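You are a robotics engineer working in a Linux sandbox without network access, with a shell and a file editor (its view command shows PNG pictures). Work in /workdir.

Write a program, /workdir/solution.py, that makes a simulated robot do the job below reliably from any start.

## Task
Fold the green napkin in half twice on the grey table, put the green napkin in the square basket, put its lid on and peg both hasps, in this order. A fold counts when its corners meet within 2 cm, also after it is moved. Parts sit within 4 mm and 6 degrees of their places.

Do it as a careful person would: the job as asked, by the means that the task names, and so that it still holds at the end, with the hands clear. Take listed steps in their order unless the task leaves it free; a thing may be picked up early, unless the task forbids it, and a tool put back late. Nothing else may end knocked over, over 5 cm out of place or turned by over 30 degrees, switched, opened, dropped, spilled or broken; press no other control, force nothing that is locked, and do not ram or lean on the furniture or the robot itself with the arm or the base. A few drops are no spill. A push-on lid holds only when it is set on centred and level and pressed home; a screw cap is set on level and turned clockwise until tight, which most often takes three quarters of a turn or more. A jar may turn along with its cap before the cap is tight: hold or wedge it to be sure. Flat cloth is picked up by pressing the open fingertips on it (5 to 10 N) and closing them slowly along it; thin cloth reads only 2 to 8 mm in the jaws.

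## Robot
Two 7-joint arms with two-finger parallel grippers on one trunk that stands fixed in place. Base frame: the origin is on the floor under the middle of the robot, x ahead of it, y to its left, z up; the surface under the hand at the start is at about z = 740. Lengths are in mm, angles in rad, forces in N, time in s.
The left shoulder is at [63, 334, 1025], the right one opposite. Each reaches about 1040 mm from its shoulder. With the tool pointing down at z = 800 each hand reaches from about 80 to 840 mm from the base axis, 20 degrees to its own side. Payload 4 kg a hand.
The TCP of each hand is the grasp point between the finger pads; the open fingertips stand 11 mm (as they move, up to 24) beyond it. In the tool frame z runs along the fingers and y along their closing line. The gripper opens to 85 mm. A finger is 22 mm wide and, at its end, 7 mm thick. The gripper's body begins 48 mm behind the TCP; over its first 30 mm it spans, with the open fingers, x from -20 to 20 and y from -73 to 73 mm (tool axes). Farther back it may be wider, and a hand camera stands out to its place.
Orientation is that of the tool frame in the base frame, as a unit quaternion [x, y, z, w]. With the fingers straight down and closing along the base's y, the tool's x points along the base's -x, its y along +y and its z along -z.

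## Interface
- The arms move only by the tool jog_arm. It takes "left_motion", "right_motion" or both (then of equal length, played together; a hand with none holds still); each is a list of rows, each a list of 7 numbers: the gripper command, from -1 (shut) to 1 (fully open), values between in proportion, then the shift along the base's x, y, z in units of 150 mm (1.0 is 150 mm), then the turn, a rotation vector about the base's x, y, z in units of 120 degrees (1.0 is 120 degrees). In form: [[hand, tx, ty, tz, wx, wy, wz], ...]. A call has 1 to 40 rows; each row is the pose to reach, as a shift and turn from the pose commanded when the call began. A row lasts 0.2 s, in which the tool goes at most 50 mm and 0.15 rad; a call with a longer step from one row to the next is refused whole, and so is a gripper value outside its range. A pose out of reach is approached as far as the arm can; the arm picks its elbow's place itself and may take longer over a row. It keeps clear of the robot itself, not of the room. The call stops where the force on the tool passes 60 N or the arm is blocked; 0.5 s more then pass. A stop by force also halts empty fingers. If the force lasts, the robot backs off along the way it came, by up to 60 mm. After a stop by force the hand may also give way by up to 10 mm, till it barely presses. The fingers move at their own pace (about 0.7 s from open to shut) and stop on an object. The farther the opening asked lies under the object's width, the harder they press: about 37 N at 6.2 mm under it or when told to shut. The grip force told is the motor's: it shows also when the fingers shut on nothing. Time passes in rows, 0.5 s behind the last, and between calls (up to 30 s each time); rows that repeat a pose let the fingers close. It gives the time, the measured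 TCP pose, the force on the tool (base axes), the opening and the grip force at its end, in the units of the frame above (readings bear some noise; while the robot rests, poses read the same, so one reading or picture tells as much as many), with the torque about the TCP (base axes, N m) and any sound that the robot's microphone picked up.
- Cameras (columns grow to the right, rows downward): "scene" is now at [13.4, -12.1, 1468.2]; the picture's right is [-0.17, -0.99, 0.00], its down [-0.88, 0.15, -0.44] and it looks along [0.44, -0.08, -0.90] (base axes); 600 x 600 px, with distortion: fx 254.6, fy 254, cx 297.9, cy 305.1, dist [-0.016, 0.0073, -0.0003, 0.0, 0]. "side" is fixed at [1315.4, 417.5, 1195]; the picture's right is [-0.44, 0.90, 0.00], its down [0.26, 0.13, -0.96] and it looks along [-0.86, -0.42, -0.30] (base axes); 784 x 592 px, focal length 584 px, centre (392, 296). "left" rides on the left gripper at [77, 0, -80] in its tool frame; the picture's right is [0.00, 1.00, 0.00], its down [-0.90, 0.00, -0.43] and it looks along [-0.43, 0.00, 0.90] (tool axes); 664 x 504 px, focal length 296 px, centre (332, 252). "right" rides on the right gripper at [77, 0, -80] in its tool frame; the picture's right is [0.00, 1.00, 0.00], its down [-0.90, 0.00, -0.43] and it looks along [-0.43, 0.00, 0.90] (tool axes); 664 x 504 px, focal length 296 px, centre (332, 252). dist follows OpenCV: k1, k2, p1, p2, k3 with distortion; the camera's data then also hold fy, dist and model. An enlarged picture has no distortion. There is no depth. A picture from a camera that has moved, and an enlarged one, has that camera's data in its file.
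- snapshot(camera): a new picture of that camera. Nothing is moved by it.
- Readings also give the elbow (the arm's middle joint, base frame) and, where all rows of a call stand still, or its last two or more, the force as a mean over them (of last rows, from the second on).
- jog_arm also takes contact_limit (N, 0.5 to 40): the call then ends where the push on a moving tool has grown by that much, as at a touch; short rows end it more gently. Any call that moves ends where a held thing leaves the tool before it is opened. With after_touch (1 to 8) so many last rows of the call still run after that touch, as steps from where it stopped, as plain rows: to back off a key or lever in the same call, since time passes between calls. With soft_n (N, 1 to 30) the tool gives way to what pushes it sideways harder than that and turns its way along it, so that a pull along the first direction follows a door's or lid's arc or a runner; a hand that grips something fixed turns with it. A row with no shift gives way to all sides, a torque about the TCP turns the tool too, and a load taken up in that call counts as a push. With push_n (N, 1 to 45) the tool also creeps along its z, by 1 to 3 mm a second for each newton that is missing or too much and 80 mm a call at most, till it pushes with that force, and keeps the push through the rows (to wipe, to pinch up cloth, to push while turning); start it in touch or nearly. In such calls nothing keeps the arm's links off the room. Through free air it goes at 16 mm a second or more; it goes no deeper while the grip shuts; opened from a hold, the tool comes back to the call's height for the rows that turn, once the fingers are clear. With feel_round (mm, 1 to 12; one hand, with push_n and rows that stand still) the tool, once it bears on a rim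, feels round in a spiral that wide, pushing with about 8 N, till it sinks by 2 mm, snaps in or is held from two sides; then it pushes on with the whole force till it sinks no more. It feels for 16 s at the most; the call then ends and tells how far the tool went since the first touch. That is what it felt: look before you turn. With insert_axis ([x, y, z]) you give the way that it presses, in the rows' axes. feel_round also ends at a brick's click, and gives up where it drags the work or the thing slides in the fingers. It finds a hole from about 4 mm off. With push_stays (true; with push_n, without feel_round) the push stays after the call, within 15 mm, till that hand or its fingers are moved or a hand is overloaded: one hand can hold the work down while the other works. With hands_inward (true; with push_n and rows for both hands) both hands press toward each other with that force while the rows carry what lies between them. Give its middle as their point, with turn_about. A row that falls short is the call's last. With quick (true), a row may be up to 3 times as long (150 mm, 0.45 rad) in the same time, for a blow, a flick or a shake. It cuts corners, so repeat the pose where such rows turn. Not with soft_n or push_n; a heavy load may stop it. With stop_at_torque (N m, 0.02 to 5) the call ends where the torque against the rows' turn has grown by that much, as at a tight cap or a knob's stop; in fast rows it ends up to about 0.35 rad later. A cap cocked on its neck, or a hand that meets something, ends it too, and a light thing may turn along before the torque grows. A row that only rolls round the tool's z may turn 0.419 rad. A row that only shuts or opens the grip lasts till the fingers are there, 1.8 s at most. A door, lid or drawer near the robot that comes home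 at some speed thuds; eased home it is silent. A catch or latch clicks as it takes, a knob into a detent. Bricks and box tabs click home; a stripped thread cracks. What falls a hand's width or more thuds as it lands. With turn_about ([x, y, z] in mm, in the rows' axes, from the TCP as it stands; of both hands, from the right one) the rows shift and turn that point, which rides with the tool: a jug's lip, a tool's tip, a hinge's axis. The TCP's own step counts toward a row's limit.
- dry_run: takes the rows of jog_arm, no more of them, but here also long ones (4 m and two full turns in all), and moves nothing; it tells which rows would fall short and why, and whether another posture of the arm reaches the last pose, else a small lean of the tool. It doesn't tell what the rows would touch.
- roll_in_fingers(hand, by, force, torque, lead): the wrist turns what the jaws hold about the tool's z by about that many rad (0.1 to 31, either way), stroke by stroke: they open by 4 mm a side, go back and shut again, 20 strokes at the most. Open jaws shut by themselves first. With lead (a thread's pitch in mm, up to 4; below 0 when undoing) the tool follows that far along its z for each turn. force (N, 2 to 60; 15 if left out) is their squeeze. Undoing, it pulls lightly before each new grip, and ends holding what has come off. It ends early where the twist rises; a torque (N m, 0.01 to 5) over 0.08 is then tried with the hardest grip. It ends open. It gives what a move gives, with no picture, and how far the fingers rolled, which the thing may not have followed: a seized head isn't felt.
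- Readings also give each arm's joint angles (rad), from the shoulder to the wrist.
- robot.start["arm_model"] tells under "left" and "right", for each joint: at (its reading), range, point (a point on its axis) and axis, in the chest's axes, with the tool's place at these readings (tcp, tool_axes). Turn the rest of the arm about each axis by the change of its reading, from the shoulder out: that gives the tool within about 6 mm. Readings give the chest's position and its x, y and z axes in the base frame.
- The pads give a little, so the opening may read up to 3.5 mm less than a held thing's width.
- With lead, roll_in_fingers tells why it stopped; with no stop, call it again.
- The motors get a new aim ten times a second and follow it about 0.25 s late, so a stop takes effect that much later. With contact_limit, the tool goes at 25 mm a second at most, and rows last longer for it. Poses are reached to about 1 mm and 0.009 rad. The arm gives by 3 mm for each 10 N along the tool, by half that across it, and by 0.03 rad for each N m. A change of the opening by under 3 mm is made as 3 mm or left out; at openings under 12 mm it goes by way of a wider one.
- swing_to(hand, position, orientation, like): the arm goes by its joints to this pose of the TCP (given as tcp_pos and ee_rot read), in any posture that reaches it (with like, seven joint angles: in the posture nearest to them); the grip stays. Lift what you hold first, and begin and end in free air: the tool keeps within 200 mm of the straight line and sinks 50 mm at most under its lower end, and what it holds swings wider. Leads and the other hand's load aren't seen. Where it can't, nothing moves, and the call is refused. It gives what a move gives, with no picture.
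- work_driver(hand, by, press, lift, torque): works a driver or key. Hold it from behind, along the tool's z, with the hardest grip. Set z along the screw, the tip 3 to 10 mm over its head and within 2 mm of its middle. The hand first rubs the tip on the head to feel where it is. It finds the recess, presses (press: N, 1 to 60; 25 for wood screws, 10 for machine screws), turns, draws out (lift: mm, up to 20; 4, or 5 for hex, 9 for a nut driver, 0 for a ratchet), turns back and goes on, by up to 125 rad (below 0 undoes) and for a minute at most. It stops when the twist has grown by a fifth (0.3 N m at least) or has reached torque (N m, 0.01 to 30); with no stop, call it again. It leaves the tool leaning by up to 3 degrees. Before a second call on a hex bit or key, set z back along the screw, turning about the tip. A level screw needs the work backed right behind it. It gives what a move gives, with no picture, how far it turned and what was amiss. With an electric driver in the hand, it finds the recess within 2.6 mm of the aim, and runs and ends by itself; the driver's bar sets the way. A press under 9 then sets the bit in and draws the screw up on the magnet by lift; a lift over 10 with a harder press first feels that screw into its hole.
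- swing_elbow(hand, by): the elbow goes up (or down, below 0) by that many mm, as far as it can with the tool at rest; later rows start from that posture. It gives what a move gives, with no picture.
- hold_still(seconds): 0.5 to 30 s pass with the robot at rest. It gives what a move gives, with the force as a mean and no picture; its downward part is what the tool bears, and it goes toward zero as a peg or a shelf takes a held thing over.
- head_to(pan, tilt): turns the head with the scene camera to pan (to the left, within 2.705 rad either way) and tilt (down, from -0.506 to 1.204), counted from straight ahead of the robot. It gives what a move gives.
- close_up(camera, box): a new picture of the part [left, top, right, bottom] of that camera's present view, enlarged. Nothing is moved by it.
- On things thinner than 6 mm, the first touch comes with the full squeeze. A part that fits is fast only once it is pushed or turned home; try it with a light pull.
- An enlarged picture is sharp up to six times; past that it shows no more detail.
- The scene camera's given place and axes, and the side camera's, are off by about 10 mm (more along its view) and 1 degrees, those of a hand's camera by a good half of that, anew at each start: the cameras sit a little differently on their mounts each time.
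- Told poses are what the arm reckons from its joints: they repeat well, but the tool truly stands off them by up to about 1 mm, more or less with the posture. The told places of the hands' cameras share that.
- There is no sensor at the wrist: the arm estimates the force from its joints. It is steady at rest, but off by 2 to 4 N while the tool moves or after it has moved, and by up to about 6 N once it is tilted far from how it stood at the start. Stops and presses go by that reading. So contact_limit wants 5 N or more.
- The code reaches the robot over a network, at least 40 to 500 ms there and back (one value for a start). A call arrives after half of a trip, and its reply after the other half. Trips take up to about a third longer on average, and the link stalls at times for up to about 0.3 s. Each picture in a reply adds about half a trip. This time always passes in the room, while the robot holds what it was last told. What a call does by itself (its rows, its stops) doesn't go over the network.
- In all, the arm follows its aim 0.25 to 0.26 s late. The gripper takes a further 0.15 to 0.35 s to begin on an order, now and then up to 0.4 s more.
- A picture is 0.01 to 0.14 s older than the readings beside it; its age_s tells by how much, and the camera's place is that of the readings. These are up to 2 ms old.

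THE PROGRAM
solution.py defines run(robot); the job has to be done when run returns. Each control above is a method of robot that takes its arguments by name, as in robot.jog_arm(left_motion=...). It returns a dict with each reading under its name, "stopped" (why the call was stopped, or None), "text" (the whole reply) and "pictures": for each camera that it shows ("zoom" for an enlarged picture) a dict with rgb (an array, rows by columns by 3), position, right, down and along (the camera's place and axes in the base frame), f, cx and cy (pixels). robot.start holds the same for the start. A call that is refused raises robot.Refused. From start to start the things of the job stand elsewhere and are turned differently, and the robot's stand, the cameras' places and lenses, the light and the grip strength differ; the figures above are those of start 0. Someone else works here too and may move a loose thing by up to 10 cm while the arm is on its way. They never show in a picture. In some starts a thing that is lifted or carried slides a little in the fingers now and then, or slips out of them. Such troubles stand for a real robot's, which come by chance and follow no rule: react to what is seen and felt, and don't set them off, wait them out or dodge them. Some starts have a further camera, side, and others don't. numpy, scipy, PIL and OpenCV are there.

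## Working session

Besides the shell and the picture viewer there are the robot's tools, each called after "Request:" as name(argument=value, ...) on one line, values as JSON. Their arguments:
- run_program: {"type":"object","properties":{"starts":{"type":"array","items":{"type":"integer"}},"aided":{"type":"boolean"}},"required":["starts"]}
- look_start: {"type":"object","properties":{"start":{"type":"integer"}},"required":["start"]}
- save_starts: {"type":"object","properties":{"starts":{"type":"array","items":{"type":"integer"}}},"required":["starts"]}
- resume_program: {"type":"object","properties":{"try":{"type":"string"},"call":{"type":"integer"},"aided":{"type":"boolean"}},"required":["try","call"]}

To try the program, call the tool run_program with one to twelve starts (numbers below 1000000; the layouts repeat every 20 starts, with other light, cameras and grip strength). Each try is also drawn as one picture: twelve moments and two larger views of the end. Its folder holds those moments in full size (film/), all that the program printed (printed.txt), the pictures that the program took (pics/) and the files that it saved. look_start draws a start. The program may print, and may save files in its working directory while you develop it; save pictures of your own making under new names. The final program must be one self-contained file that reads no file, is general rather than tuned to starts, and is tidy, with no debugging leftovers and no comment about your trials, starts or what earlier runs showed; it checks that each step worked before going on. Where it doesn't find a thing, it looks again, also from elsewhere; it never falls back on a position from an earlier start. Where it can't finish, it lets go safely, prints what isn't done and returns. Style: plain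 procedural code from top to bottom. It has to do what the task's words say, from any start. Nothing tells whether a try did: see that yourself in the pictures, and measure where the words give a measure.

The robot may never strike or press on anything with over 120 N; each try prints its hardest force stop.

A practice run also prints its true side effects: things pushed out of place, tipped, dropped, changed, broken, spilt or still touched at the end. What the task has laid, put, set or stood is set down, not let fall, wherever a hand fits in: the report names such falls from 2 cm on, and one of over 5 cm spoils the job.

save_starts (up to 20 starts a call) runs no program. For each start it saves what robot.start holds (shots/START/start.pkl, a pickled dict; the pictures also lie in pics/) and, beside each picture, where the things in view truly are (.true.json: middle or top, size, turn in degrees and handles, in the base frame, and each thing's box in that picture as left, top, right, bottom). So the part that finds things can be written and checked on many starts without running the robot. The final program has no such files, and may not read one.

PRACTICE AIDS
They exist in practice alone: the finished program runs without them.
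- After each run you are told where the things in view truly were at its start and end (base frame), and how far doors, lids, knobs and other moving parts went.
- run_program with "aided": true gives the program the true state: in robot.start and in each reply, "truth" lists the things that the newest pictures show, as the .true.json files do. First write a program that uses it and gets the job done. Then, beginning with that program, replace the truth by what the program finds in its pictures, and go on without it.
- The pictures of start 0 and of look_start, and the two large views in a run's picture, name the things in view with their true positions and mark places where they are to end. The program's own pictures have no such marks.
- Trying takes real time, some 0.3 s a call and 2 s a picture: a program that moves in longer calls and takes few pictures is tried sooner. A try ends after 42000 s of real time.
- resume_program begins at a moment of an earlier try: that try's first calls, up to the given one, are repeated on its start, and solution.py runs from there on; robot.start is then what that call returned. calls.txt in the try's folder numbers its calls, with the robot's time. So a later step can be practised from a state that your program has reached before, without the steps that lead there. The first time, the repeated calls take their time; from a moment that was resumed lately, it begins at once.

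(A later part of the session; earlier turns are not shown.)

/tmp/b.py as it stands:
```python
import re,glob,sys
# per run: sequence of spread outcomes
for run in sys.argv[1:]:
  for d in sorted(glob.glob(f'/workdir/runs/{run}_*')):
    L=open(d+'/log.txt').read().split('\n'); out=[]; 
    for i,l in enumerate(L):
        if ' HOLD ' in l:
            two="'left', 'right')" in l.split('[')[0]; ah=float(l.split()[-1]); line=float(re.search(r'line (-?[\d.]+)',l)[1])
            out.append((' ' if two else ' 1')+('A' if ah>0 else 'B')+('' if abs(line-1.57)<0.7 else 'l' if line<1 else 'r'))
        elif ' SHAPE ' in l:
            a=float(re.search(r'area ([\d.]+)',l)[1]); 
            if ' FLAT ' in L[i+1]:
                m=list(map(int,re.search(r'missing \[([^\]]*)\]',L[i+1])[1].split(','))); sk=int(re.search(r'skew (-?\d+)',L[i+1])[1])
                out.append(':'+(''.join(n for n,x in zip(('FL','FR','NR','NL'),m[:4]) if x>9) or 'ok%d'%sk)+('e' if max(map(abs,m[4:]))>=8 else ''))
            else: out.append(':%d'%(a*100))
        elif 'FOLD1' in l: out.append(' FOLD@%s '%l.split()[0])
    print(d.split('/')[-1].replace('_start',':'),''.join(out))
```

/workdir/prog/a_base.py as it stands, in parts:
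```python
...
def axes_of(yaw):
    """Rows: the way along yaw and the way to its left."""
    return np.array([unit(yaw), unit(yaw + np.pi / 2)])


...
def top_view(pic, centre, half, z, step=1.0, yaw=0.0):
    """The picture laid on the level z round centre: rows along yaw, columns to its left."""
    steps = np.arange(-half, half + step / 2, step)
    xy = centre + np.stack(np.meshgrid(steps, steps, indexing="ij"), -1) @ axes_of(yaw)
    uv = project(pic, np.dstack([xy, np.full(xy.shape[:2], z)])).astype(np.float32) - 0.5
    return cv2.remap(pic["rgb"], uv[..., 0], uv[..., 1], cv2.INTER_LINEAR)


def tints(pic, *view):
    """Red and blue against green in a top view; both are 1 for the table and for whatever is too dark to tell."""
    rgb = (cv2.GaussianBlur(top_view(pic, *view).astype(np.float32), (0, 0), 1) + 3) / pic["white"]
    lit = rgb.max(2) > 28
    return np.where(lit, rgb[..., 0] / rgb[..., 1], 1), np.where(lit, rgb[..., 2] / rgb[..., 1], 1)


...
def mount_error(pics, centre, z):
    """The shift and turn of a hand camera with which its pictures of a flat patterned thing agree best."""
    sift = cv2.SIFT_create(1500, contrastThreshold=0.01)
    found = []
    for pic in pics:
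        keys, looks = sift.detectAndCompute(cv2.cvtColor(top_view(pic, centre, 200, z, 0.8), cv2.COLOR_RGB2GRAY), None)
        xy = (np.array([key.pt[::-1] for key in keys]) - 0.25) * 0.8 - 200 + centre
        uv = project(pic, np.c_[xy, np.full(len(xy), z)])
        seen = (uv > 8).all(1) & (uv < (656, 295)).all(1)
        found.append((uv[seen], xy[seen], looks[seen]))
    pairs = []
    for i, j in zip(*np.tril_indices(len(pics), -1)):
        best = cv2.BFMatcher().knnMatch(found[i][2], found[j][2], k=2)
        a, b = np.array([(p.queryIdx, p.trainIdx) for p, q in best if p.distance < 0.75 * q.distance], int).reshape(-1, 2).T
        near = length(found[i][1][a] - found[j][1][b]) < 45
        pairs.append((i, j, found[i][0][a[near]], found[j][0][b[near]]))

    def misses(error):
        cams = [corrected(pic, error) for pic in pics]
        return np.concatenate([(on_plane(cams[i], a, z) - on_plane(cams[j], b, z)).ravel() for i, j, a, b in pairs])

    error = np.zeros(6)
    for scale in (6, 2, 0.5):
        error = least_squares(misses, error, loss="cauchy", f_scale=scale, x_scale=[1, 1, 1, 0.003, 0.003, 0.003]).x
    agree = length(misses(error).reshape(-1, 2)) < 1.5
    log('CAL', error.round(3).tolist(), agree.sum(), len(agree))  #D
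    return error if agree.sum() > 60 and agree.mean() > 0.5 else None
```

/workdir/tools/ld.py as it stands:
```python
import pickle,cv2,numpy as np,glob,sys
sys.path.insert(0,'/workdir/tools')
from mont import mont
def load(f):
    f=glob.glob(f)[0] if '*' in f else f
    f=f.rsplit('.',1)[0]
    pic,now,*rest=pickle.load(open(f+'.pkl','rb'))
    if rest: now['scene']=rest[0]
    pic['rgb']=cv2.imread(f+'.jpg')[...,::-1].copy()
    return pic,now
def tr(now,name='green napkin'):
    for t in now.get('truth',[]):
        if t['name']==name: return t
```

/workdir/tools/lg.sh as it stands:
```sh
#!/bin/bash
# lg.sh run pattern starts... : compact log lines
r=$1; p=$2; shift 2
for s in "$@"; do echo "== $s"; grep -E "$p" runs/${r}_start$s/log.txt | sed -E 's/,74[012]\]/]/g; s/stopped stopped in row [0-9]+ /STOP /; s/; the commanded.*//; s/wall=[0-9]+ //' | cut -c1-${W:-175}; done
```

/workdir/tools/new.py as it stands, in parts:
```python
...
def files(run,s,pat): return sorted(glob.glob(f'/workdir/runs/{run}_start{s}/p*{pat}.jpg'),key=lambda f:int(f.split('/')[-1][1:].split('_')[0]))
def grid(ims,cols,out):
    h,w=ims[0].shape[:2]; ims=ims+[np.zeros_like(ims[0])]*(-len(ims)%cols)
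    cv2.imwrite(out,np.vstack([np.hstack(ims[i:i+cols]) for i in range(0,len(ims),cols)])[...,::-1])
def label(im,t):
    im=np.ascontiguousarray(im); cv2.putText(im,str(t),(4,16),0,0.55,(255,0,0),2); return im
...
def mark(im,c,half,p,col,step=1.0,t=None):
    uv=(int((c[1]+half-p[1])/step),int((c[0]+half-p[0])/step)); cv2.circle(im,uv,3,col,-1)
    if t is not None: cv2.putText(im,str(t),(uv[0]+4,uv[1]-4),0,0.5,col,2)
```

```bash
cd /workdir; W=200 tools/lg.sh 070 "PACKET|INSIDE|SCOOP|FOLD1|SHORT|stopped|INTRUDER" 4 24 1 9 49 11 10 17 0 15 8 12 | sed -E 's/share //; s/contrast //; s/ T \[\[.*//; s/top \[[0-9,-]*\] //'; python /tmp/b.py 070
```

```text
== 4
  43 STOP (left hand): the force on the tool changed by as much as was asked
  50 STOP (left hand): the force on the tool changed by as much as was asked
  81 STOP (right hand): the force on the tool changed by as much as was asked
 115 STOP (right hand): the force on the tool changed by as much as was asked
 146 STOP (left hand): the force on the tool changed by as much as was asked
 182 FOLD1 under [698,274] off [-1,2] beyond [2,2] 0.10
 199 PACKET 1.03 0.11 lie 0.01 tip -2 beyond [5,5] MEET 15/14 D[691,276] CBA [3,3,1] [4,-2,2] [14,-3,5]
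 210 SCOOP r [559.6,136.8,766.3] F[-2,0,8] w3.2 g28 q7 -1.6
 223 INSIDE room -2 lie 0.83 [1,-10] MEET 22/21 D[594,-166,755] CBA [-14,11,-9] [-18,9,-7] [-17,8,-5]
 232 INSIDE room 20 lie 0.01 [1,-2] MEET 21/20 D[677,-207,753] CBA [-16,9,-7] [-19,7,-5] [-18,5,-2]
 232 PACKET 1.02 0.12 lie -0.10 tip 5 beyond [20,8] MEET 21/20 D[677,-207,753] CBA [-16,9,-7] [-19,7,-5] [-18,5,-2]
== 24
  54 STOP (left hand): the force on the tool changed by as much as was asked
  61 STOP (left hand): the force on the tool changed by as much as was asked
 106 STOP (left hand): the force on the tool changed by as much as was asked
 147 STOP (left hand): the force on the tool changed by as much as was asked
 183 STOP (left hand): the force on the tool changed by as much as was asked
 221 STOP (left hand): the force on the tool changed by as much as was asked
 264 FOLD1 under [699,274] off [0,2] beyond [2,2] 0.09
 286 PACKET 1.00 0.09 lie -0.01 tip -1 beyond [4,1] MEET 12/12 D[698,270] CBA [1,3,2] [-4,4,3] [8,5,4]
 308 PACKET 1.03 0.10 lie 0.65 tip -2 beyond [2,3] MEET 10/10 D[626,217] CBA [1,3,2] [-4,4,3] [6,4,3]
 323 SCOOP r [600.7,22.5,765.8] F[-2,-1,8] w3.2 g25 q7 -0.8
 334 INSIDE room -3 lie 0.80 [0,-14] MEET 23/23 D[598,-165,753] CBA [-7,2,-3] [-21,9,-3] [-20,11,-2]
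 345 INSIDE room 19 lie 0.00 [0,-1] MEET 24/24 D[681,-205,746] CBA [-9,1,1] [-23,7,3] [-21,8,5]
 345 PACKET 1.03 0.12 lie -0.11 tip 2 beyond [20,5] MEET 24/24 D[681,-205,746] CBA [-9,1,1] [-23,7,3] [-21,8,5]
== 1
  48 STOP (left hand): the force on the tool changed by as much as was asked
  55 STOP (left hand): the force on the tool changed by as much as was asked
  90 STOP (right hand): the force on the tool changed by as much as was asked
 120 STOP (right hand): the force on the tool changed by as much as was asked
 152 STOP (right hand): the force on the tool changed by as much as was asked
 188 STOP (left hand): the force on the tool changed by as much as was asked
 222 STOP (right hand): the force on the tool changed by as much as was asked
 273 FOLD1 under [639,249] off [0,3] beyond [2,4] 0.11
 297 PACKET 1.03 0.12 lie 0.02 tip -4 beyond [5,12] MEET 22/22 D[629,258] CBA [4,-1,0] [5,4,1] [11,-17,1]
 309 SCOOP r [495.9,112.8,766.5] F[-2,-3,8] w3.3 g7 q7 -1.6
 325 INSIDE room -1 lie 0.91 [-5,-17] MEET 14/14 D[456,-187,746] CBA [0,1,1] [-3,4,1] [-1,-10,2]
 336 INSIDE room 1 lie 0.45 [-6,-7] MEET 16/16 D[509,-176,746] CBA [1,1,1] [-4,3,1] [0,-13,2]
 346 INSIDE room 12 lie 0.21 [-3,-3] MEET 17/17 D[538,-181,746] CBA [0,1,1] [-3,3,1] [2,-13,1]
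 346 PACKET 0.98 0.13 lie 0.34 tip -1 beyond [4,15] MEET 17/17 D[538,-181,746] CBA [0,1,1] [-3,3,1] [2,-13,1]
== 9
  72 STOP (right hand): the force on the tool changed by as much as was asked
 104 STOP (right hand): the force on the tool changed by as much as was asked
 138 STOP (right hand): the force on the tool changed by as much as was asked
 170 STOP (left hand): the force on the tool changed by as much as was asked
 216 FOLD1 under [664,228] off [-7,0] beyond [4,3] 0.10
 235 PACKET 0.99 0.12 lie 0.00 tip -3 beyond [4,1] MEET 13/12 D[667,227] CBA [-2,5,0] [-1,8,1] [10,6,4]
 256 PACKET 1.03 0.12 lie 0.91 tip -3 beyond [2,1] MEET 12/11 D[548,196] CBA [-1,5,0] [-1,8,1] [9,6,4]
 269 SCOOP r [570.9,4.2,766.2] F[2,-2,8] w3.2 g26 q7 -0.6
 280 INSIDE room -2 lie 0.82 [-1,-9] MEET 40/39 D[591,-175,756] CBA [-28,23,-9] [-29,26,-8] [-27,22,-5]
 290 INSIDE room 13 lie 0.02 [1,-1] MEET 40/39 D[677,-214,756] CBA [-27,22,-9] [-29,26,-8] [-26,21,-5]
 290 PACKET 1.08 0.08 lie 0.08 tip -15 beyond [4,6] MEET 40/39 D[677,-214,756] CBA [-27,22,-9] [-29,26,-8] [-26,21,-5]
== 49
  71 STOP (right hand): the force on the tool changed by as much as was asked
 113 STOP (left hand): the force on the tool changed by as much as was asked
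 158 FOLD1 under [669,231] off [-3,4] beyond [3,2] 0.11
 177 PACKET 1.00 0.12 lie 0.01 tip -4 beyond [4,4] MEET 15/14 D[661,230] CBA [6,6,1] [3,4,2] [14,-1,4]
 190 SCOOP r [536.4,94.0,766.2] F[-1,-1,9] w4.4 g8 q7 -1.6
 206 INSIDE room -2 lie 0.70 [11,-9] MEET 11/10 D[599,-177,752] CBA [-2,4,3] [-7,7,4] [-7,3,3]
 216 INSIDE room 27 lie 0.01 [0,0] MEET 10/10 D[662,-200,750] CBA [-1,4,2] [-8,6,3] [-8,1,3]
 216 PACKET 1.01 0.13 lie 0.06 tip 4 beyond [7,6] MEET 10/10 D[662,-200,750] CBA [-1,4,2] [-8,6,3] [-8,1,3]
== 11
  42 STOP (left hand): the force on the tool changed by as much as was asked
  49 STOP (left hand): the force on the tool changed by as much as was asked
  81 STOP (left hand): the force on the tool changed by as much as was asked
  97 SHORT left [9.828e+01 6.000e-02] [422,-36,765] [0.658, 0.66, -0.204, 1.564, 0.183, 0.927, -1.187] carry
  97 SHORT right [8.892e+01 3.000e-02] [679,16,765] [0.454, 1.178, -0.248, 0.489, 0.223, 1.457, -0.37] carry
 129 STOP (left hand): the force on the tool changed by as much as was asked
 158 STOP (left hand): the force on the tool changed by as much as was asked
 194 STOP (left hand): the force on the tool changed by as much as was asked
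 230 STOP (left hand): the force on the tool changed by as much as was asked
 263 STOP (left hand): the force on the tool changed by as much as was asked
 300 STOP (left hand): the force on the tool changed by as much as was asked
 326 STOP (left hand): the held thing left the tool
 344 FOLD1 under [588,295] off [-1,2] beyond [1,2] 0.11
 362 PACKET 1.03 0.12 lie 0.01 tip -3 beyond [3,4] MEET 20/19 D[578,292] CBA [6,7,1] [7,4,1] [19,3,7]
 382 PACKET 1.03 0.12 lie 1.20 tip -5 beyond [-1,5] MEET 20/18 D[352,196] CBA [7,8,1] [8,4,1] [18,3,7]
 394 SCOOP r [435.4,24.5,766.4] F[0,-3,7] w3.2 g25 q7 -0.5
 404 INSIDE room -3 lie 0.71 [13,-10] MEET 15/14 D[513,-142,746] CBA [-3,3,4] [-13,7,4] [-11,2,8]
 413 INSIDE room 22 lie 0.02 [1,0] MEET 15/14 D[585,-141,746] CBA [-3,3,4] [-12,7,4] [-11,2,8]
 413 PACKET 1.00 0.13 lie 0.38 tip 5 beyond [14,7] MEET 15/14 D[585,-141,746] CBA [-3,3,4] [-12,7,4] [-11,2,8]
== 10
  44 STOP (left hand): the force on the tool changed by as much as was asked
  52 STOP (left hand): the force on the tool changed by as much as was asked
  82 STOP (right hand): the force on the tool changed by as much as was asked
 116 STOP (left hand): the force on the tool changed by as much as was asked
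 147 STOP (left hand): the force on the tool changed by as much as was asked
 181 STOP (right hand): the force on the tool changed by as much as was asked
 213 STOP (left hand): the force on the tool changed by as much as was asked
 259 FOLD1 under [609,206] off [-1,-8] beyond [3,0] 0.11
 276 PACKET 1.01 0.13 lie -0.02 tip -1 beyond [4,3] MEET 13/12 D[610,205] CBA [-5,2,0] [-8,1,2] [4,-1,7]
 288 SCOOP r [469.6,66.4,766.1] F[0,1,7] w3.5 g14 q7 -1.7
 301 INSIDE room -2 lie 0.73 [6,-3] MEET 19/19 D[566,-213,764] CBA [-5,4,-4] [-15,10,-5] [-11,-8,-7]
 310 INSIDE room 18 lie 0.08 [2,-2] MEET 23/22 D[637,-222,750] CBA [-10,1,0] [-22,4,3] [-15,-17,6]
 310 PACKET 1.05 0.13 lie 0.28 tip 15 beyond [16,22] MEET 23/22 D[637,-222,750] CBA [-10,1,0] [-22,4,3] [-15,-17,6]
== 17
  45 STOP (left hand): the force on the tool changed by as much as was asked
  52 STOP (left hand): the force on the tool changed by as much as was asked
  83 STOP (right hand): the force on the tool changed by as much as was asked
 113 STOP (right hand): the force on the tool changed by as much as was asked
 122 STOP (left hand): the held thing left the tool
 179 STOP (left hand): the force on the tool changed by as much as was asked
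 213 STOP (left hand): the force on the tool changed by as much as was asked
 254 FOLD1 under [627,272] off [-3,3] beyond [2,1] 0.11
 274 PACKET 1.00 0.12 lie 0.00 tip -3 beyond [4,3] MEET 17/17 D[623,277] CBA [1,3,1] [4,0,1] [16,-4,4]
 296 PACKET 1.03 0.12 lie 0.73 tip -4 beyond [1,3] MEET 17/16 D[521,238] CBA [1,3,1] [4,0,1] [16,-3,4]
 309 SCOOP r [516.9,43.1,765.9] F[-1,-2,8] w2.7 g41 q7 -0.8
 321 INSIDE room -3 lie 0.75 [2,-13] MEET 18/18 D[508,-144,751] CBA [-3,1,0] [-16,9,2] [-12,5,4]
 332 INSIDE room 23 lie 0.01 [0,0] MEET 16/15 D[579,-179,749] CBA [-3,2,0] [-14,7,6] [-10,3,7]
 332 PACKET 1.02 0.13 lie -0.10 tip 4 beyond [14,8] MEET 16/15 D[579,-179,749] CBA [-3,2,0] [-14,7,6] [-10,3,7]
== 0
  41 STOP (left hand): the force on the tool changed by as much as was asked
  48 STOP (left hand): the force on the tool changed by as much as was asked
  76 STOP (left hand): the force on the tool changed by as much as was asked
 104 STOP (right hand): the force on the tool changed by as much as was asked
 134 STOP (right hand): the force on the tool changed by as much as was asked
 170 FOLD1 under [589,199] off [0,0] beyond [2,1] 0.11
 188 PACKET 1.01 0.12 lie -0.01 tip -0 beyond [3,4] MEET 11/10 D[585,196] CBA [4,5,1] [-1,5,2] [9,2,5]
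 198 SCOOP r [447.9,61.8,766.4] F[-1,-2,8] w2.8 g37 q7 -1.7
 211 INSIDE room -1 lie 0.84 [2,-5] MEET 27/27 D[534,-226,757] CBA [-7,9,-6] [-21,17,-5] [-13,11,-2]
 221 INSIDE room 16 lie 0.02 [0,-1] MEET 30/29 D[628,-238,751] CBA [-12,5,-3] [-27,12,-4] [-20,7,-1]
 221 PACKET 1.04 0.13 lie 0.24 tip 3 beyond [21,8] MEET 30/29 D[628,-238,751] CBA [-12,5,-3] [-27,12,-4] [-20,7,-1]
== 15
  43 STOP (left hand): the force on the tool changed by as much as was asked
  50 STOP (left hand): the force on the tool changed by as much as was asked
  90 STOP (right hand): the force on the tool changed by as much as was asked
 122 STOP (left hand): the force on the tool changed by as much as was asked
 150 STOP (left hand): the force on the tool changed by as much as was asked
 184 STOP (right hand): the force on the tool changed by as much as was asked
 217 STOP (right hand): the force on the tool changed by as much as was asked
 262 FOLD1 under [636,291] off [-4,6] beyond [3,2] 0.11
 284 PACKET 1.01 0.12 lie -0.01 tip -1 beyond [6,5] MEET 11/11 D[639,285] CBA [0,5,1] [-3,1,2] [8,0,4]
 307 PACKET 1.03 0.12 lie 0.70 tip -3 beyond [2,6] MEET 11/11 D[544,227] CBA [1,4,2] [-2,1,2] [9,-1,4]
 319 SCOOP r [528.8,31.8,766.4] F[-2,-1,8] w2.7 g34 q7 -0.8
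 330 INSIDE room -3 lie 0.76 [1,-15] MEET 25/24 D[511,-154,753] CBA [-4,1,-1] [-23,7,-6] [-21,5,-1]
 340 INSIDE room 18 lie 0.01 [0,-1] MEET 24/23 D[583,-196,753] CBA [-3,2,-1] [-22,6,-6] [-20,3,0]
 340 PACKET 1.05 0.13 lie -0.15 tip 4 beyond [21,6] MEET 24/23 D[583,-196,753] CBA [-3,2,-1] [-22,6,-6] [-20,3,0]
== 8
  48 STOP (left hand): the force on the tool changed by as much as was asked
  56 STOP (left hand): the force on the tool changed by as much as was asked
  91 STOP (left hand): the force on the tool changed by as much as was asked
 122 STOP (right hand): the force on the tool changed by as much as was asked
 154 STOP (left hand): the force on the tool changed by as much as was asked
 198 FOLD1 under [663,205] off [2,-1] beyond [3,1] 0.11
 219 PACKET 1.02 0.12 lie -0.02 tip -0 beyond [3,5] MEET 13/13 D[657,206] CBA [2,3,1] [-2,1,2] [10,-3,1]
 231 SCOOP r [519.5,67.7,765.9] F[-2,-2,8] w4.0 g14 q7 -1.5
 244 INSIDE room -3 lie 0.73 [11,-14] MEET 16/16 D[542,-218,750] CBA [-4,4,-1] [-14,8,-2] [-11,3,1]
 254 INSIDE room 24 lie 0.01 [1,0] MEET 15/15 D[604,-255,746] CBA [-4,3,2] [-14,6,2] [-11,1,5]
 254 PACKET 1.02 0.13 lie -0.13 tip 5 beyond [14,8] MEET 15/15 D[604,-255,746] CBA [-4,3,2] [-14,6,2] [-11,1,5]
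== 12
  52 STOP (left hand): the force on the tool changed by as much as was asked
  60 STOP (left hand): the force on the tool changed by as much as was asked
  95 STOP (right hand): the force on the tool changed by as much as was asked
 129 STOP (right hand): the force on the tool changed by as much as was asked
 166 STOP (left hand): the force on the tool changed by as much as was asked
 199 STOP (left hand): the force on the tool changed by as much as was asked
 230 STOP (left hand): the force on the tool changed by as much as was asked
 262 STOP (left hand): the force on the tool changed by as much as was asked
 294 STOP (right hand): the force on the tool changed by as much as was asked
 327 STOP (right hand): the force on the tool changed by as much as was asked
070:0 :28 A:75 Bl:84 A:ok3 FOLD@170 
070:1 :26 A:78 B:ok-12 Br:FR Br:NR A:ok-4:ok-4 FOLD@273 
070:10 :28 A:86 Bl:88 A:95 B:NR A:ok6:ok6 FOLD@259 
070:11 :21 A:66 Br:66 B:91 Br:95 Bl:89 Br:93 Bl:FL Bl:ok7:ok7 FOLD@344 
070:12 :25 A:73 Bl:NL A:90 B:93 A:82 B:77 A:87 B
070:15 :31 Bl:71 A:95 Br:FL Bl:NL A:ok2:ok3 FOLD@262 
070:17 :24 A:57 Br:94 Br:90 A:ok-5 Br:ok1 FOLD@254 
070:24 :35 A:86 Br:94 A:81 B:ok6 FOLD@264 
070:4 :35 A:81 Bl:86 A:ok3 FOLD@182 
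070:49 :31 A:68 Bl:ok5 FOLD@158 
070:8 :32 A:88 B:ok-6 Br:ok12 FOLD@198 
070:9 :31 A:79 Bl:NL A:95 B:ok3:ok3 FOLD@216 
```

```bash
cd /workdir; cat tools/new.py; for s in 4 24 1 9 49 11 10 17 0 15 8; do grep -h Tshut runs/070_start$s/log.txt | cut -c1-150; done; ls runs/070_start9 | tail -22
```

```text
import sys; sys.path.insert(0,'/workdir/tools')
from ld import *
log=lambda *a:None
for f in ('a_base','b_see','c_things','d_cloth','e_fold','f_shut'): exec(open(f'/workdir/prog/{f}.py').read())
J=lambda a,n=0:str((np.round(a,n) if n else np.round(a).astype(int)).tolist()).replace(' ','')
def files(run,s,pat): return sorted(glob.glob(f'/workdir/runs/{run}_start{s}/p*{pat}.jpg'),key=lambda f:int(f.split('/')[-1][1:].split('_')[0]))
def grid(ims,cols,out):
    h,w=ims[0].shape[:2]; ims=ims+[np.zeros_like(ims[0])]*(-len(ims)%cols)
    cv2.imwrite(out,np.vstack([np.hstack(ims[i:i+cols]) for i in range(0,len(ims),cols)])[...,::-1])
def label(im,t):
    im=np.ascontiguousarray(im); cv2.putText(im,str(t),(4,16),0,0.55,(255,0,0),2); return im
def surveys(run,s):
    out=[]
    for L in files(run,s,'left_survey'):
        n=int(L.split('/')[-1][1:].split('_')[0]); R=glob.glob(L.rsplit('/',1)[0]+'/p%02d_right_survey.jpg'%(n+1))[0]
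        (a,st),(b,st2)=load(L),load(R); st['truth']=st.get('truth',[])+st2.get('truth',[]); out.append(({'left':a,'right':b},st))
    return out
def mosaic(v,c,half,z=741,step=1.0):
    a,b=top_view(v['left'],c,half,z,step),top_view(v['right'],c,half,z,step); n=a.shape[1]//2; a[:,:n]=b[:,:n]; return np.ascontiguousarray(a[::-1,::-1])
def mark(im,c,half,p,col,step=1.0,t=None):
    uv=(int((c[1]+half-p[1])/step),int((c[0]+half-p[0])/step)); cv2.circle(im,uv,3,col,-1)
    if t is not None: cv2.putText(im,str(t),(uv[0]+4,uv[1]-4),0,0.5,col,2)
 210 ## Tshut p30 50.4/3.2 T [[701,271,746],[693,273,743],[692,278,742],[688,274,741]] top23
 323 ## Tshut p35 50.4/3.2 T [[623,219,742],[625,216,741],[627,223,744],[619,217,744]] top24
 309 ## Tshut p37 50.1/3.3 T [[631,260,742],[631,255,741],[627,256,741],[637,240,742]] top23
 269 ## Tshut p35 50.4/3.2 T [[548,205,745],[540,197,742],[542,195,741],[547,194,741]] top30
 190 ## Tshut p26 50.0/4.4 T [[669,226,745],[663,233,743],[666,236,742],[660,229,741]] top25
 394 ## Tshut p45 50.4/3.2 T [[355,211,748],[350,202,742],[347,202,742],[351,193,741]] top20
 288 ## Tshut p36 50.5/3.5 T [[606,198,749],[600,204,742],[602,205,741],[607,202,741]] top30
 309 ## Tshut p37 50.2/2.7 T [[533,244,745],[523,239,742],[519,239,742],[520,236,741]] top22
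 198 ## Tshut p30 50.4/2.8 T [[588,196,746],[581,200,743],[586,200,742],[582,195,741]] top32
 319 ## Tshut p39 50.1/2.7 T [[548,226,746],[541,222,743],[540,227,743],[542,223,741]] top29
 231 ## Tshut p30 50.0/4.0 T [[658,208,742],[657,205,741],[665,203,743],[654,207,743]] top23
p28_left_fold_twice.pkl
p29_right_look_down.jpg
p29_right_look_down.pkl
p30_left_survey.jpg
p30_left_survey.pkl
p31_right_survey.jpg
p31_right_survey.pkl
p32_right_look_down.jpg
p32_right_look_down.pkl
p33_left_survey.jpg
p33_left_survey.pkl
p34_right_survey.jpg
p34_right_survey.pkl
p35_right_Tshut.jpg
p35_right_Tshut.pkl
p36_right_look_down.jpg
p36_right_look_down.pkl
p37_right_look_down.jpg
p37_right_look_down.pkl
pics
printed.txt
solution.py
```

```bash
cd /workdir; cat > /tmp/v1.py <<'E'
exec(open('/workdir/tools/new.py').read())
ims=[]
for s in (49,8,1,17,4,24,0,9):
    f=files('070',s,'Tshut')[0]; pic,st=load(f)
    ims.append(label(cv2.resize(pic['rgb'][150:450,182:482],(400,400),interpolation=cv2.INTER_CUBIC),s))
    g=files('070',s,'look_down'); n=int(f.split('/')[-1][1:3]); g=[x for x in g if int(x.split('/')[-1][1:3])>n][0]
    pic,st=load(g); T=[t for t in st['truth'] if t['name']=='plaited basket'][0]; c=np.array(T['centre'][:2],float)
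    im=np.ascontiguousarray(cv2.resize(top_view(pic,c,130,750,0.5)[::-1,::-1],(400,400),interpolation=cv2.INTER_AREA))
    for p in [t for t in st['truth'] if t['name']=='green napkin'][0]['own_corners']: mark(im,c,130,p,(255,0,0),0.65)
    ims.append(im)
grid(ims,4,'/workdir/v/a.jpg')
E
python /tmp/v1.py
```

```text
(no output)
```

View /workdir/v/a.jpg

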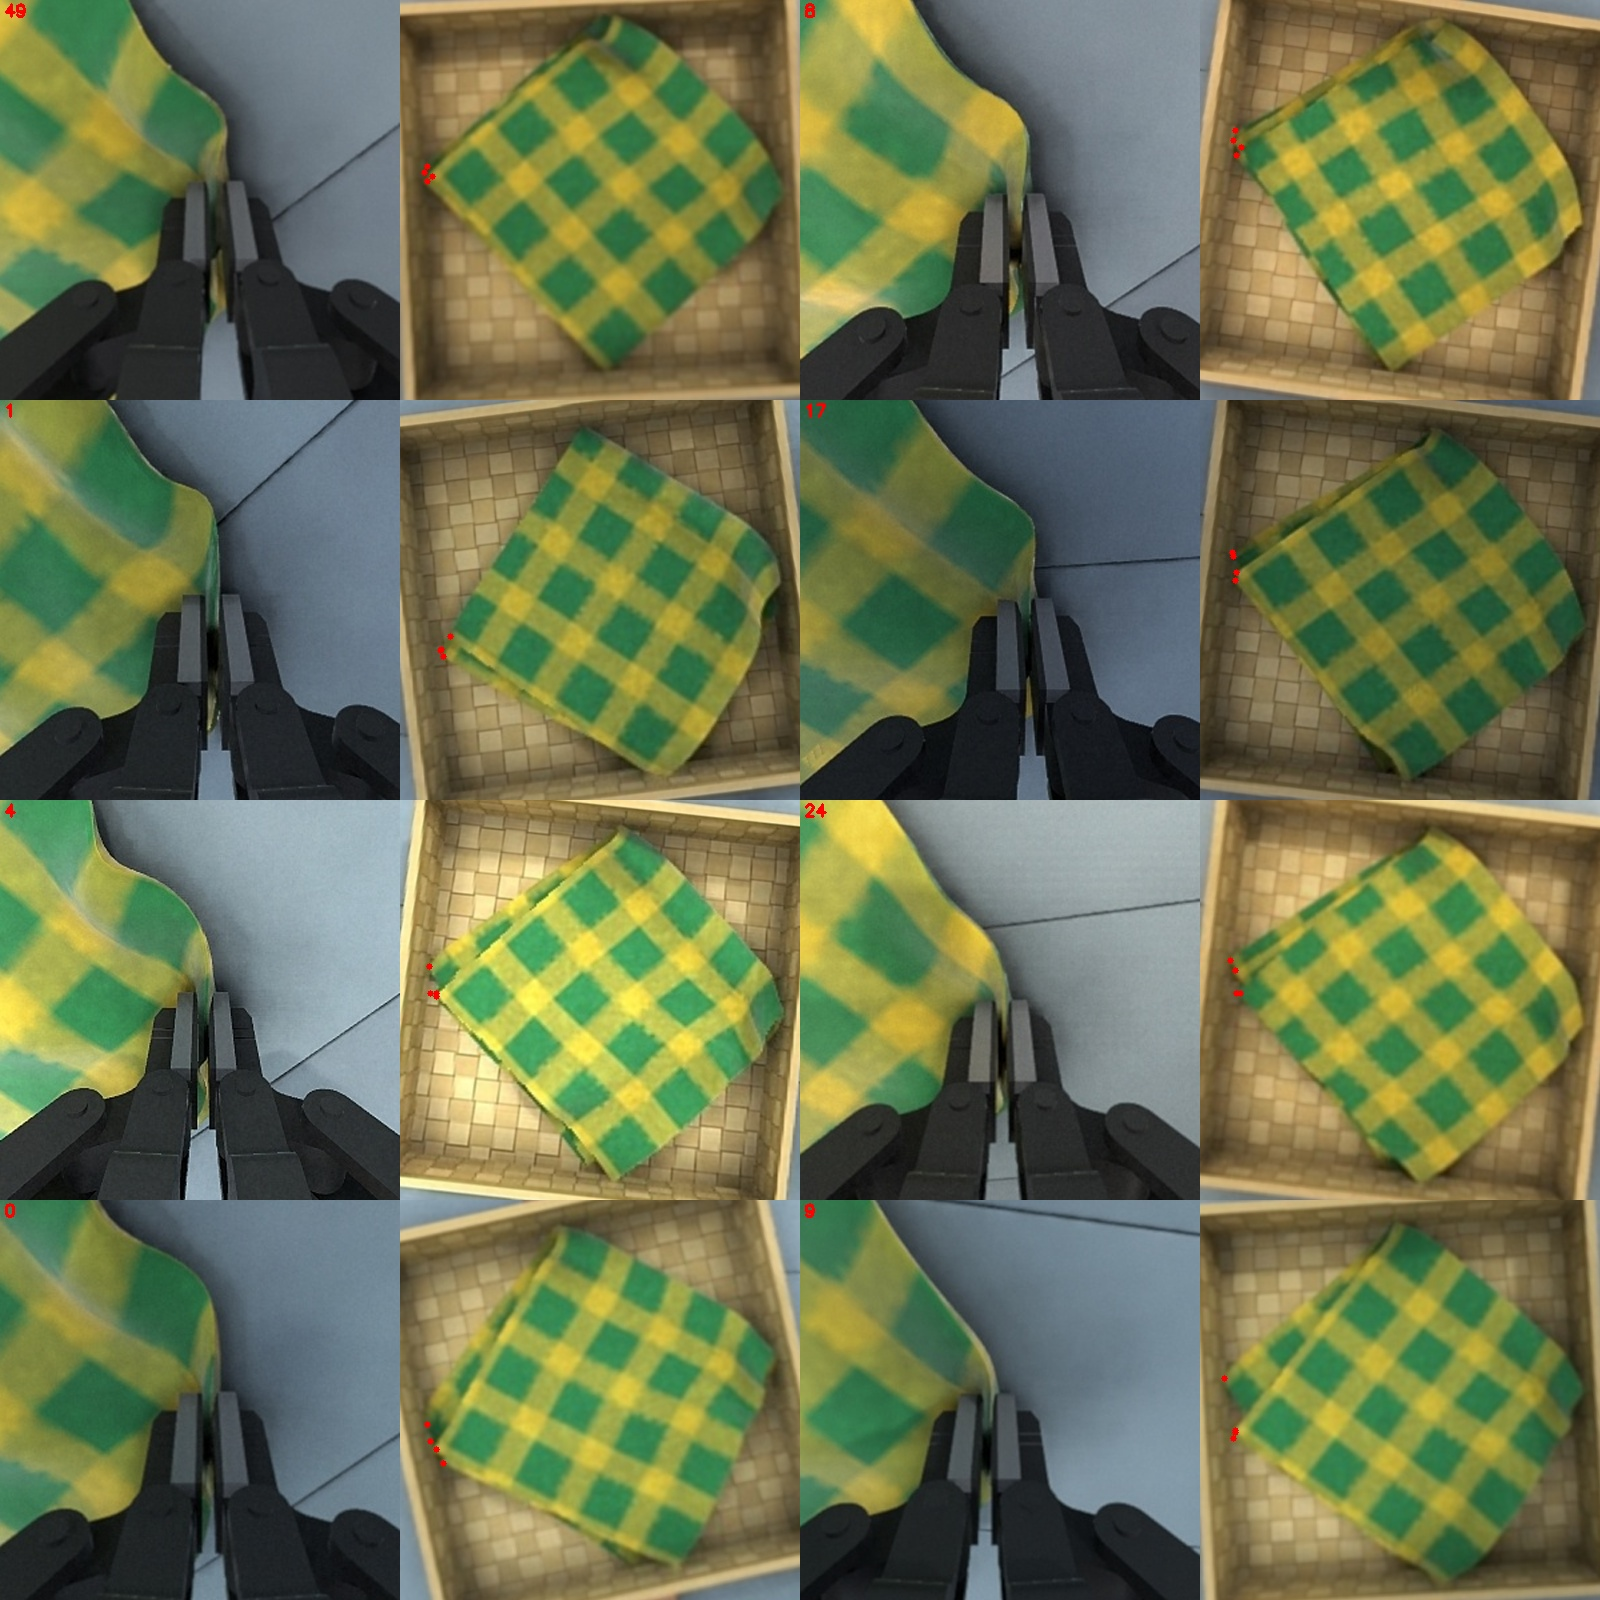

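```bash
cd /workdir; ls -d runs/05[3-9]* runs/06[0-9]* | tr '\n' ' '; echo; for i in 2 3 4 5 6 7 8 9 10; do echo "--- x_$i"; cat prog/x_$i.py | cut -c1-260; done
```

```text
runs/053_start0 runs/053_start10 runs/053_start12 runs/053_start15 runs/053_start17 runs/053_start24 runs/053_start4 runs/053_start49 runs/053_start64 runs/053_start69 runs/053_start8 runs/053_start9 runs/054_start64 runs/055_start64 runs/056_start64 runs/057_start64 runs/058_start64 runs/059_start64 runs/060_start64 runs/061_start64 runs/062_start64 runs/063_start64 runs/064_start64 runs/065_start0 runs/065_start10 runs/065_start11 runs/065_start12 runs/065_start15 runs/065_start17 runs/065_start24 runs/065_start4 runs/065_start49 runs/065_start64 runs/065_start8 runs/065_start9 runs/066_start49 runs/067_start11 runs/068_start64 runs/069_start64 
--- x_2
def run(robot):
    setup(robot)
    rim, views = survey(robot)
    hold, ahead = edge_hold(rim, toward((1, 0), 300))
    log('HOLD', J(hold['middle']), hold['span'], ahead)
    if not pinch(robot, hold, 50): return
    draw_out(robot, hold, -1, 800)
    rim, views = survey(robot)
    zoom(robot, 'side', 'laid', 45); zoom(robot, 'left', 'laid', 45)
    tip = C3()[:2].copy(); way = np.pi / 4; out = unit(way)
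    def look(tag):
        move(robot, left=[pose('left', at(tip - 55 * unit(np.pi / 2), 860), tool(np.pi / 2)) + (50,)])
        zoom(robot, 'left', tag, 45); zoom(robot, 'side', tag, 45)
    hold = one_hand('left', tip - 25 * out, way - np.pi / 2)
    carry(robot, [poses_of(hold, z, width=0) for z in (800, 744)])
    carry(robot, [poses_of(hold, 744, middle=tip + 12 * out)], speed=50)
    zoom(robot, 'side', 'swept', 45)
    stroke(robot, hold, [(0 * UP, 0)] * 6, push_n=10)
    rep('pressed')
    stroke(robot, hold, [(z * UP, 0) for z in (10, 40)])
    look('after1')
    note(robot.hold_still(seconds=2)); zoom(robot, 'side', 'later', 45)
--- x_3
def run(robot):
    setup(robot)
    rim, views = survey(robot)
    hold, ahead = edge_hold(rim, toward((1, 0), 300))
    log('HOLD', J(hold['middle']), hold['span'], ahead)
    if not pinch(robot, hold, 50): return
    lane, near = scene["lane"], scene["near"]
    hold["span"] *= 0.98
    carry(robot, [poses_of(hold, 800)])
    bring(robot, hold, 800, np.array([235, lane]), np.pi / 2, 1090)
    carry(robot, [poses_of(hold, 1090, span=345)], contact_limit=5)
    hold["span"] = length(tip_of("left") - tip_of("right")) - 5
    def go(path, speed=200): carry(robot, [poses_of(hold, z, middle=np.array([x, lane])) for x, z in path], speed=speed)
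    go([(235, 940), (300, 900), (400, 830), (500, 780)])
    zoom(robot, 'scene', 'over', 45)
    go([(555, 775)], 100); zoom(robot, 'scene', '555', 45)
    go([(570, 772)], 100); zoom(robot, 'scene', '570', 45)
    go([(585, 772)], 100); zoom(robot, 'scene', '585', 45)
    go([(600, 772)], 100); zoom(robot, 'scene', '600', 45)
    go([(650, 770), (650, 760), (632, 745)]); zoom(robot, 'scene', '650', 45)
    rows = [(0, 0)] * 3 + [(w / 2, w) for w in (14, 23, 32, 41, 50)] + [(40, 50), (55, 50), (70, 50)]
    stroke(robot, hold, [(np.array([ahead * x, 0, 0]), w) for x, w in rows], push_n=6)
    stroke(robot, hold, [(25 * UP, 50), (60 * UP, 50)])
    rim, views = survey(robot)
    four_sided(rim)
    zoom(robot, 'left', 'laid', 45)
--- x_4
def run(robot):
    setup(robot)
    zoom(robot, 'side', 'start', 70)
    tip = V['c'][:2].copy(); inward = unit(-0.75 * np.pi)
    step_aside(robot, 'right')
    hold = gather(robot, 'left', tip + 80 * inward, inward, 52)
    zoom(robot, 'side', 'shut', 70)
    carry(robot, [poses_of(hold, 800)], speed=120)
    zoom(robot, 'side', 'up', 70)
    m = np.array([500., 100.])
    carry(robot, [poses_of(hold, 900, middle=hold['middle'] + 50 * inward), poses_of(hold, 990, middle=m)], speed=150)
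    zoom(robot, 'side', 'hang', 150, (0, 0, -100)); zoom(robot, 'scene', 'hang', 150, (0, 0, -100))
    carry(robot, [poses_of(hold, z, middle=m - s * inward) for s, z in ((0, 915), (40, 890), (110, 830), (180, 765), (190, 748))], speed=150)
    zoom(robot, 'side', 'laid', 150, (-60, -60, 0))
    rows = [(0, 0)] * 3 + [(w / 2, w) for w in (14, 23, 32, 41, 50)] + [(25, 50)] * 2
    stroke(robot, hold, [(at(-inward * x, 0), w) for x, w in rows], push_n=6)
    stroke(robot, hold, [(25 * UP, 50), (60 * UP, 50), (100 * UP, 50)])
    zoom(robot, 'side', 'end', 70); zoom(robot, 'scene', 'end', 150, (-80, -80, 0))
--- x_5
def run(robot):
    setup(robot); V['path'] = PATH
    rim, views = survey(robot, 85)
    top(robot, 'left', 'start', rim.mean(0))
    step_aside(robot, 'right')
    spin(robot, 'left', corners_of(rim).mean(0), np.pi / 2)
    rim, views = survey(robot, 85)
    top(robot, 'left', 'spun', rim.mean(0), 150)
    move(robot, left=[pose("left", at((540, scene["lane"] + 300), 1000), tool(0, (0, 0.5)))])
    hold = scoop(robot, rim)
    zoom(robot, 'side', 'shut', 150)
    if hold:
        haul(robot, hold)
        look_down(robot, 'right', scene['basket'][0], 1075)
        top(robot, 'right', 'end', scene['basket'][0])
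--- x_6
def run(robot):
    setup(robot)
    zoom(robot, 'side', 'start', 70)
    step_aside(robot, 'right')
    for share in (0.5, 1):
        mid, inward = lie_now()
        spin(robot, 'left', mid, share * nearest(np.pi / 2 - heading(inward), 0, 2 * np.pi), share * ((615, 130) - mid))
        zoom(robot, 'side', 'spun', 70); log('lie', J(lie_now()[0]), heading(lie_now()[1]))
    move(robot, left=[pose("left", at((540, scene["lane"] + 300), 1000), tool(0, (0, 0.5)))])
    mid, inward = lie_now()
    tip = V['c'][:2] + ((V['cs'][:, :2] - V['c'][:2]) @ inward).min() * inward
    hold = scoop2(robot, tip, inward, 55, 67)
    zoom(robot, 'side', 'shut', 70)
    haul2(robot, hold, PATH, hold['middle'] + 110 * inward, (2, 4))
    look_down(robot, 'right', scene['basket'][0], 1075)
    top(robot, 'right', 'end', scene['basket'][0])
    zoom(robot, 'right', 'end', 60)
--- x_7
def run(robot):
    setup(robot); hold = held(); V['order'] = [3, 2, 1, 0]
    first = unit(hold['line'] - np.pi / 2); m = hold['middle']
    carry(robot, [poses_of(hold, z, middle=m - s * first) for s, z in ((0, 770), (20, 830), (70, 900), (130, 950), (150, 1010))], speed=150)
    zoom(robot, 'side', 'hang', 150, (0, 0, -20))
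    way = heading(in_basket(-1, -1) - in_basket(0, 0)); hold['line'] = way + np.pi / 2
    hold['line'] = nearest(hold['line'], yaw_of('right'), 2 * np.pi)
    carry(robot, [poses_of(hold, 1030, middle=in_basket(50, 50))], speed=150)
    zoom(robot, 'side', 'over', 150, (0, 0, -20)); zoom(robot, 'scene', 'over', 150, (0, 0, -20))
    carry(robot, [poses_of(hold, z, middle=in_basket(s, s)) for s, z in ((55, 955), (30, 925), (0, 885))], speed=120)
    zoom(robot, 'side', 'half', 150, (0, 0, 20))
    carry(robot, [poses_of(hold, z, middle=in_basket(s, s)) for s, z in ((-30, 835), (-52, 785), (-62, 753))], speed=120)
    zoom(robot, 'side', 'down', 150, (0, 0, 20))
    release(robot, hold, way); finish(robot)
--- x_8
def run(robot):
    setup(robot)
    zoom(robot, 'side', 'start', 70)
    hold = scoop3(robot, np.array([495., 272]), np.array([501., 94]))
    zoom(robot, 'side', 'shut', 150, (-90, -90, 0))
    m = hold['middle']
    carry(robot, [poses_of(hold, z, middle=m + (s, 0)) for s, z in ((0, 770), (20, 820), (65, 870), (110, 900), (120, 970))], speed=150)
    zoom(robot, 'side', 'hang', 150, (0, -90, 50)); zoom(robot, 'left', 'hang', 100, (0, 0, 30))
    line = heading(in_basket(0, 1) - in_basket(0, 0))
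    bring(robot, hold, 970, in_basket(95, 0), line, 970)
    zoom(robot, 'side', 'over', 150, (0, -90, 50))
    carry(robot, [poses_of(hold, z, middle=in_basket(u, 0)) for u, z in ((95, 892), (70, 878), (35, 858))], speed=120)
    zoom(robot, 'scene', 'half', 150, (0, -90, 50))
    carry(robot, [poses_of(hold, z, middle=in_basket(u, 0)) for u, z in ((-5, 820), (-40, 775), (-55, 753))], speed=120)
    rep('LAID')
    zoom(robot, 'side', 'down', 150, (-90, -90, 0))
    release(robot, hold, line + np.pi / 2); step_aside(robot, 'left'); finish(robot)
--- x_9
def run(robot):
    setup(robot)
    zoom(robot, 'side', 'start', 70); V['order'][:2] = V['order'][1::-1]
    move(robot, left=[pose("left", at((540, scene["lane"] + 300), 1000), tool(0, (0, 0.5)))])
    midhaul(robot, scoop4(robot, np.array([587., 96]), unit(np.pi / 2 + 0.02), 40, 52, 3), ((260, 765), (215, 795), (180, 820), (120, 824), (70, 818), (30, 808), (-10, 790), (-40, 770), (-58, 753)))
--- x_10
def run(robot):
    setup(robot); trial(robot, np.radians(28))
```

```bash
cd /workdir; for r in 054 055 056 057 058 059 060 061 062 063 066 067; do for d in runs/${r}_start*; do n=$(ls -d runs/${r}_start* | wc -l); if [ $n -le 2 ]; then echo "== $d"; grep -E "SCOOP|GATHER|END|TOP|START|Z " $d/log.txt | sed -E 's/wall=[0-9]+ //; s/l \[[^|]*\| //; s/ tip \[.*\] w/ w/' | cut -c1-120 | awk 'NR<=2 || /SCOOP|GATHER|TOP|END/'; fi; done; done
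```

```text
== runs/054_start64
 211 Z start side MEET 17/17 D[673,273,742] CBA [3,-1,0] [5,-3,1] [16,-5,2] w50.3/50.3
 224 GATHER l [627.3,216.5,766.7] F[4,1,8] w2.0 g41 q7 0.3
== runs/055_start64
 212 TOP start MEET 17/17 D[673,273,742] CBA [3,-1,0] [5,-3,1] [16,-5,2]
 231 TOP spun MEET 16/16 D[510,265,743] CBA [0,3,-1] [2,5,0] [5,15,1]
 243 SCOOP r [543.4,128.8,766.6] F[-1,-3,8] w3.1 g15 q7 -1.6
 258 TOP end MEET 77/77 D[503,-203,746] CBA [73,-8,2] [-3,3,0] [7,15,1]
== runs/056_start64
 211 Z start side MEET 17/17 D[673,273,742] CBA [3,-1,0] [5,-3,1] [16,-5,2] w50.3/50.3
 227 Z spun side MEET 21/21 D[707,49,743] CBA [-1,-4,-1] [-3,-6,0] [-13,-16,0] w85.0/50.3
 237 SCOOP r [704.0,72.1,767.3] F[1,-3,8] w3.9 g6 q7 -0.6
 250 TOP end MEET 223/223 D[596,-151,744] CBA [-1,-1,0] [-120,-188,9] [-140,-170,2]
== runs/057_start64
 211 Z start side MEET 17/17 D[673,273,742] CBA [3,-1,0] [5,-3,1] [16,-5,2] w50.3/50.3
 223 Z spun side MEET 18/18 D[725,174,742] CBA [2,-3,-1] [2,-6,1] [6,-17,1] w85.0/50.3
 245 SCOOP r [661.7,80.1,767.2] F[1,-4,8] w3.5 g6 q7 -0.1
 258 TOP end MEET 283/282 D[491,-362,766] CBA [180,204,21] [-15,0,-2] [-28,28,3]
== runs/058_start64
 246 Z hang side MEET 38/31 D[614,288,861] CBA [-18,19,21] [-14,19,24] [-21,23,22] w50.3/3.1
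 251 Z over side MEET 52/45 D[604,-177,887] CBA [-28,19,23] [-26,18,24] [-39,23,26] w50.3/3.1
 262 TOP end MEET 82/82 D[554,-257,751] CBA [-44,52,-5] [-48,52,-5] [-35,74,-5]
== runs/059_start64
 211 Z start side MEET 17/17 D[673,273,742] CBA [3,-1,0] [5,-3,1] [16,-5,2] w50.3/50.3
 218 SCOOP r [538.2,113.7,767.8] F[-2,1,8] w5.5 g6 q7 -2.3
 243 TOP end MEET 118/118 D[629,-291,746] CBA [-1,-40,8] [15,77,0] [28,60,3]
== runs/060_start64
 211 Z start side MEET 17/17 D[689,268,744] CBA [-11,2,-1] [-16,5,-2] [-13,4,-2] w50.3/50.3
 223 SCOOP r [589.2,130.9,766.4] F[-1,-4,8] w3.1 g10 q7 -0.8
 238 TOP end MEET 22/21 D[662,-180,755] CBA [3,-18,-9] [-2,-21,-7] [3,-21,-5]
== runs/061_start64
 211 Z start side MEET 17/17 D[673,273,742] CBA [3,-1,0] [5,-3,1] [16,-5,2] w50.3/50.3
 222 SCOOP r [588.6,114.0,767.6] F[0,-4,9] w1.2 g6 q7 -0.8
 237 TOP end MEET 56/52 D[662,-175,770] CBA [-5,0,6] [-6,-2,14] [29,-39,-10]
== runs/062_start64
 211 Z start side MEET 17/17 D[673,273,742] CBA [3,-1,0] [5,-3,1] [16,-5,2] w50.3/50.3
 224 SCOOP r [589.6,128.3,765.2] F[-1,-4,8] w3.9 g8 q7 -0.7
 237 TOP end MEET 19/19 D[663,-175,751] CBA [-3,-2,-1] [-11,-12,-2] [-6,-18,-1]
== runs/063_start64
 211 Z start side MEET 17/17 D[673,273,742] CBA [3,-1,0] [5,-3,1] [16,-5,2] w50.3/50.3
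 223 SCOOP r [588.9,128.7,765.1] F[0,-3,7] w3.1 g16 q7 -0.7
 238 TOP end MEET 34/34 D[678,-192,752] CBA [3,-5,-2] [-30,3,-4] [-21,-1,-2]
== runs/066_start49
== runs/067_start11grep: runs/066_start49/log.txt: No such file or directory
grep: runs/067_start11/log.txt: No such file or directory
```

```bash
cd /workdir; cat > /tmp/v2.py <<'E'
exec(open('/workdir/tools/new.py').read())
def aligned(pic,st,z,ahead):
    T=[t for t in st['truth'] if t['name']=='green napkin'][0]; c=np.array(T['centre'][:2],float); cs=np.array(T['own_corners'],float)
    best=None
    for yaw in ahead+np.arange(-0.5,0.5,0.01):
        red=tints(pic,c,60,z,1.0,yaw)[0]; sc=red.mean(0).std()+red.mean(1).std()
        if best is None or sc>best[0]: best=sc,yaw
    yaw=best[1]
    im=np.ascontiguousarray(top_view(pic,c,120,z,0.6,yaw)[::-1,::-1][:400,:400])
    for p in cs: mark(im,np.zeros(2),120,axes_of(yaw)@(p[:2]-c),(255,0,0),0.6)
    return im
ims=[]
for s in (24,0,15,49,4,9):
    f=files('070',s,'Tshut')[0]; n=int(f.split('/')[-1][1:3])
    L=[x for x in files('070',s,'left_survey') if int(x.split('/')[-1][1:3])<n]
    pic,st=load(L[-2] if s in(24,15,9) else L[-1]); ims.append(label(aligned(pic,st,747,0),s))
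    pic,st=load(files('070',s,'look_down')[-1]); ims.append(aligned(pic,st,751,0))
grid(ims,4,'/workdir/v/a.jpg')
E
python /tmp/v2.py
```

```text
(no output)
```

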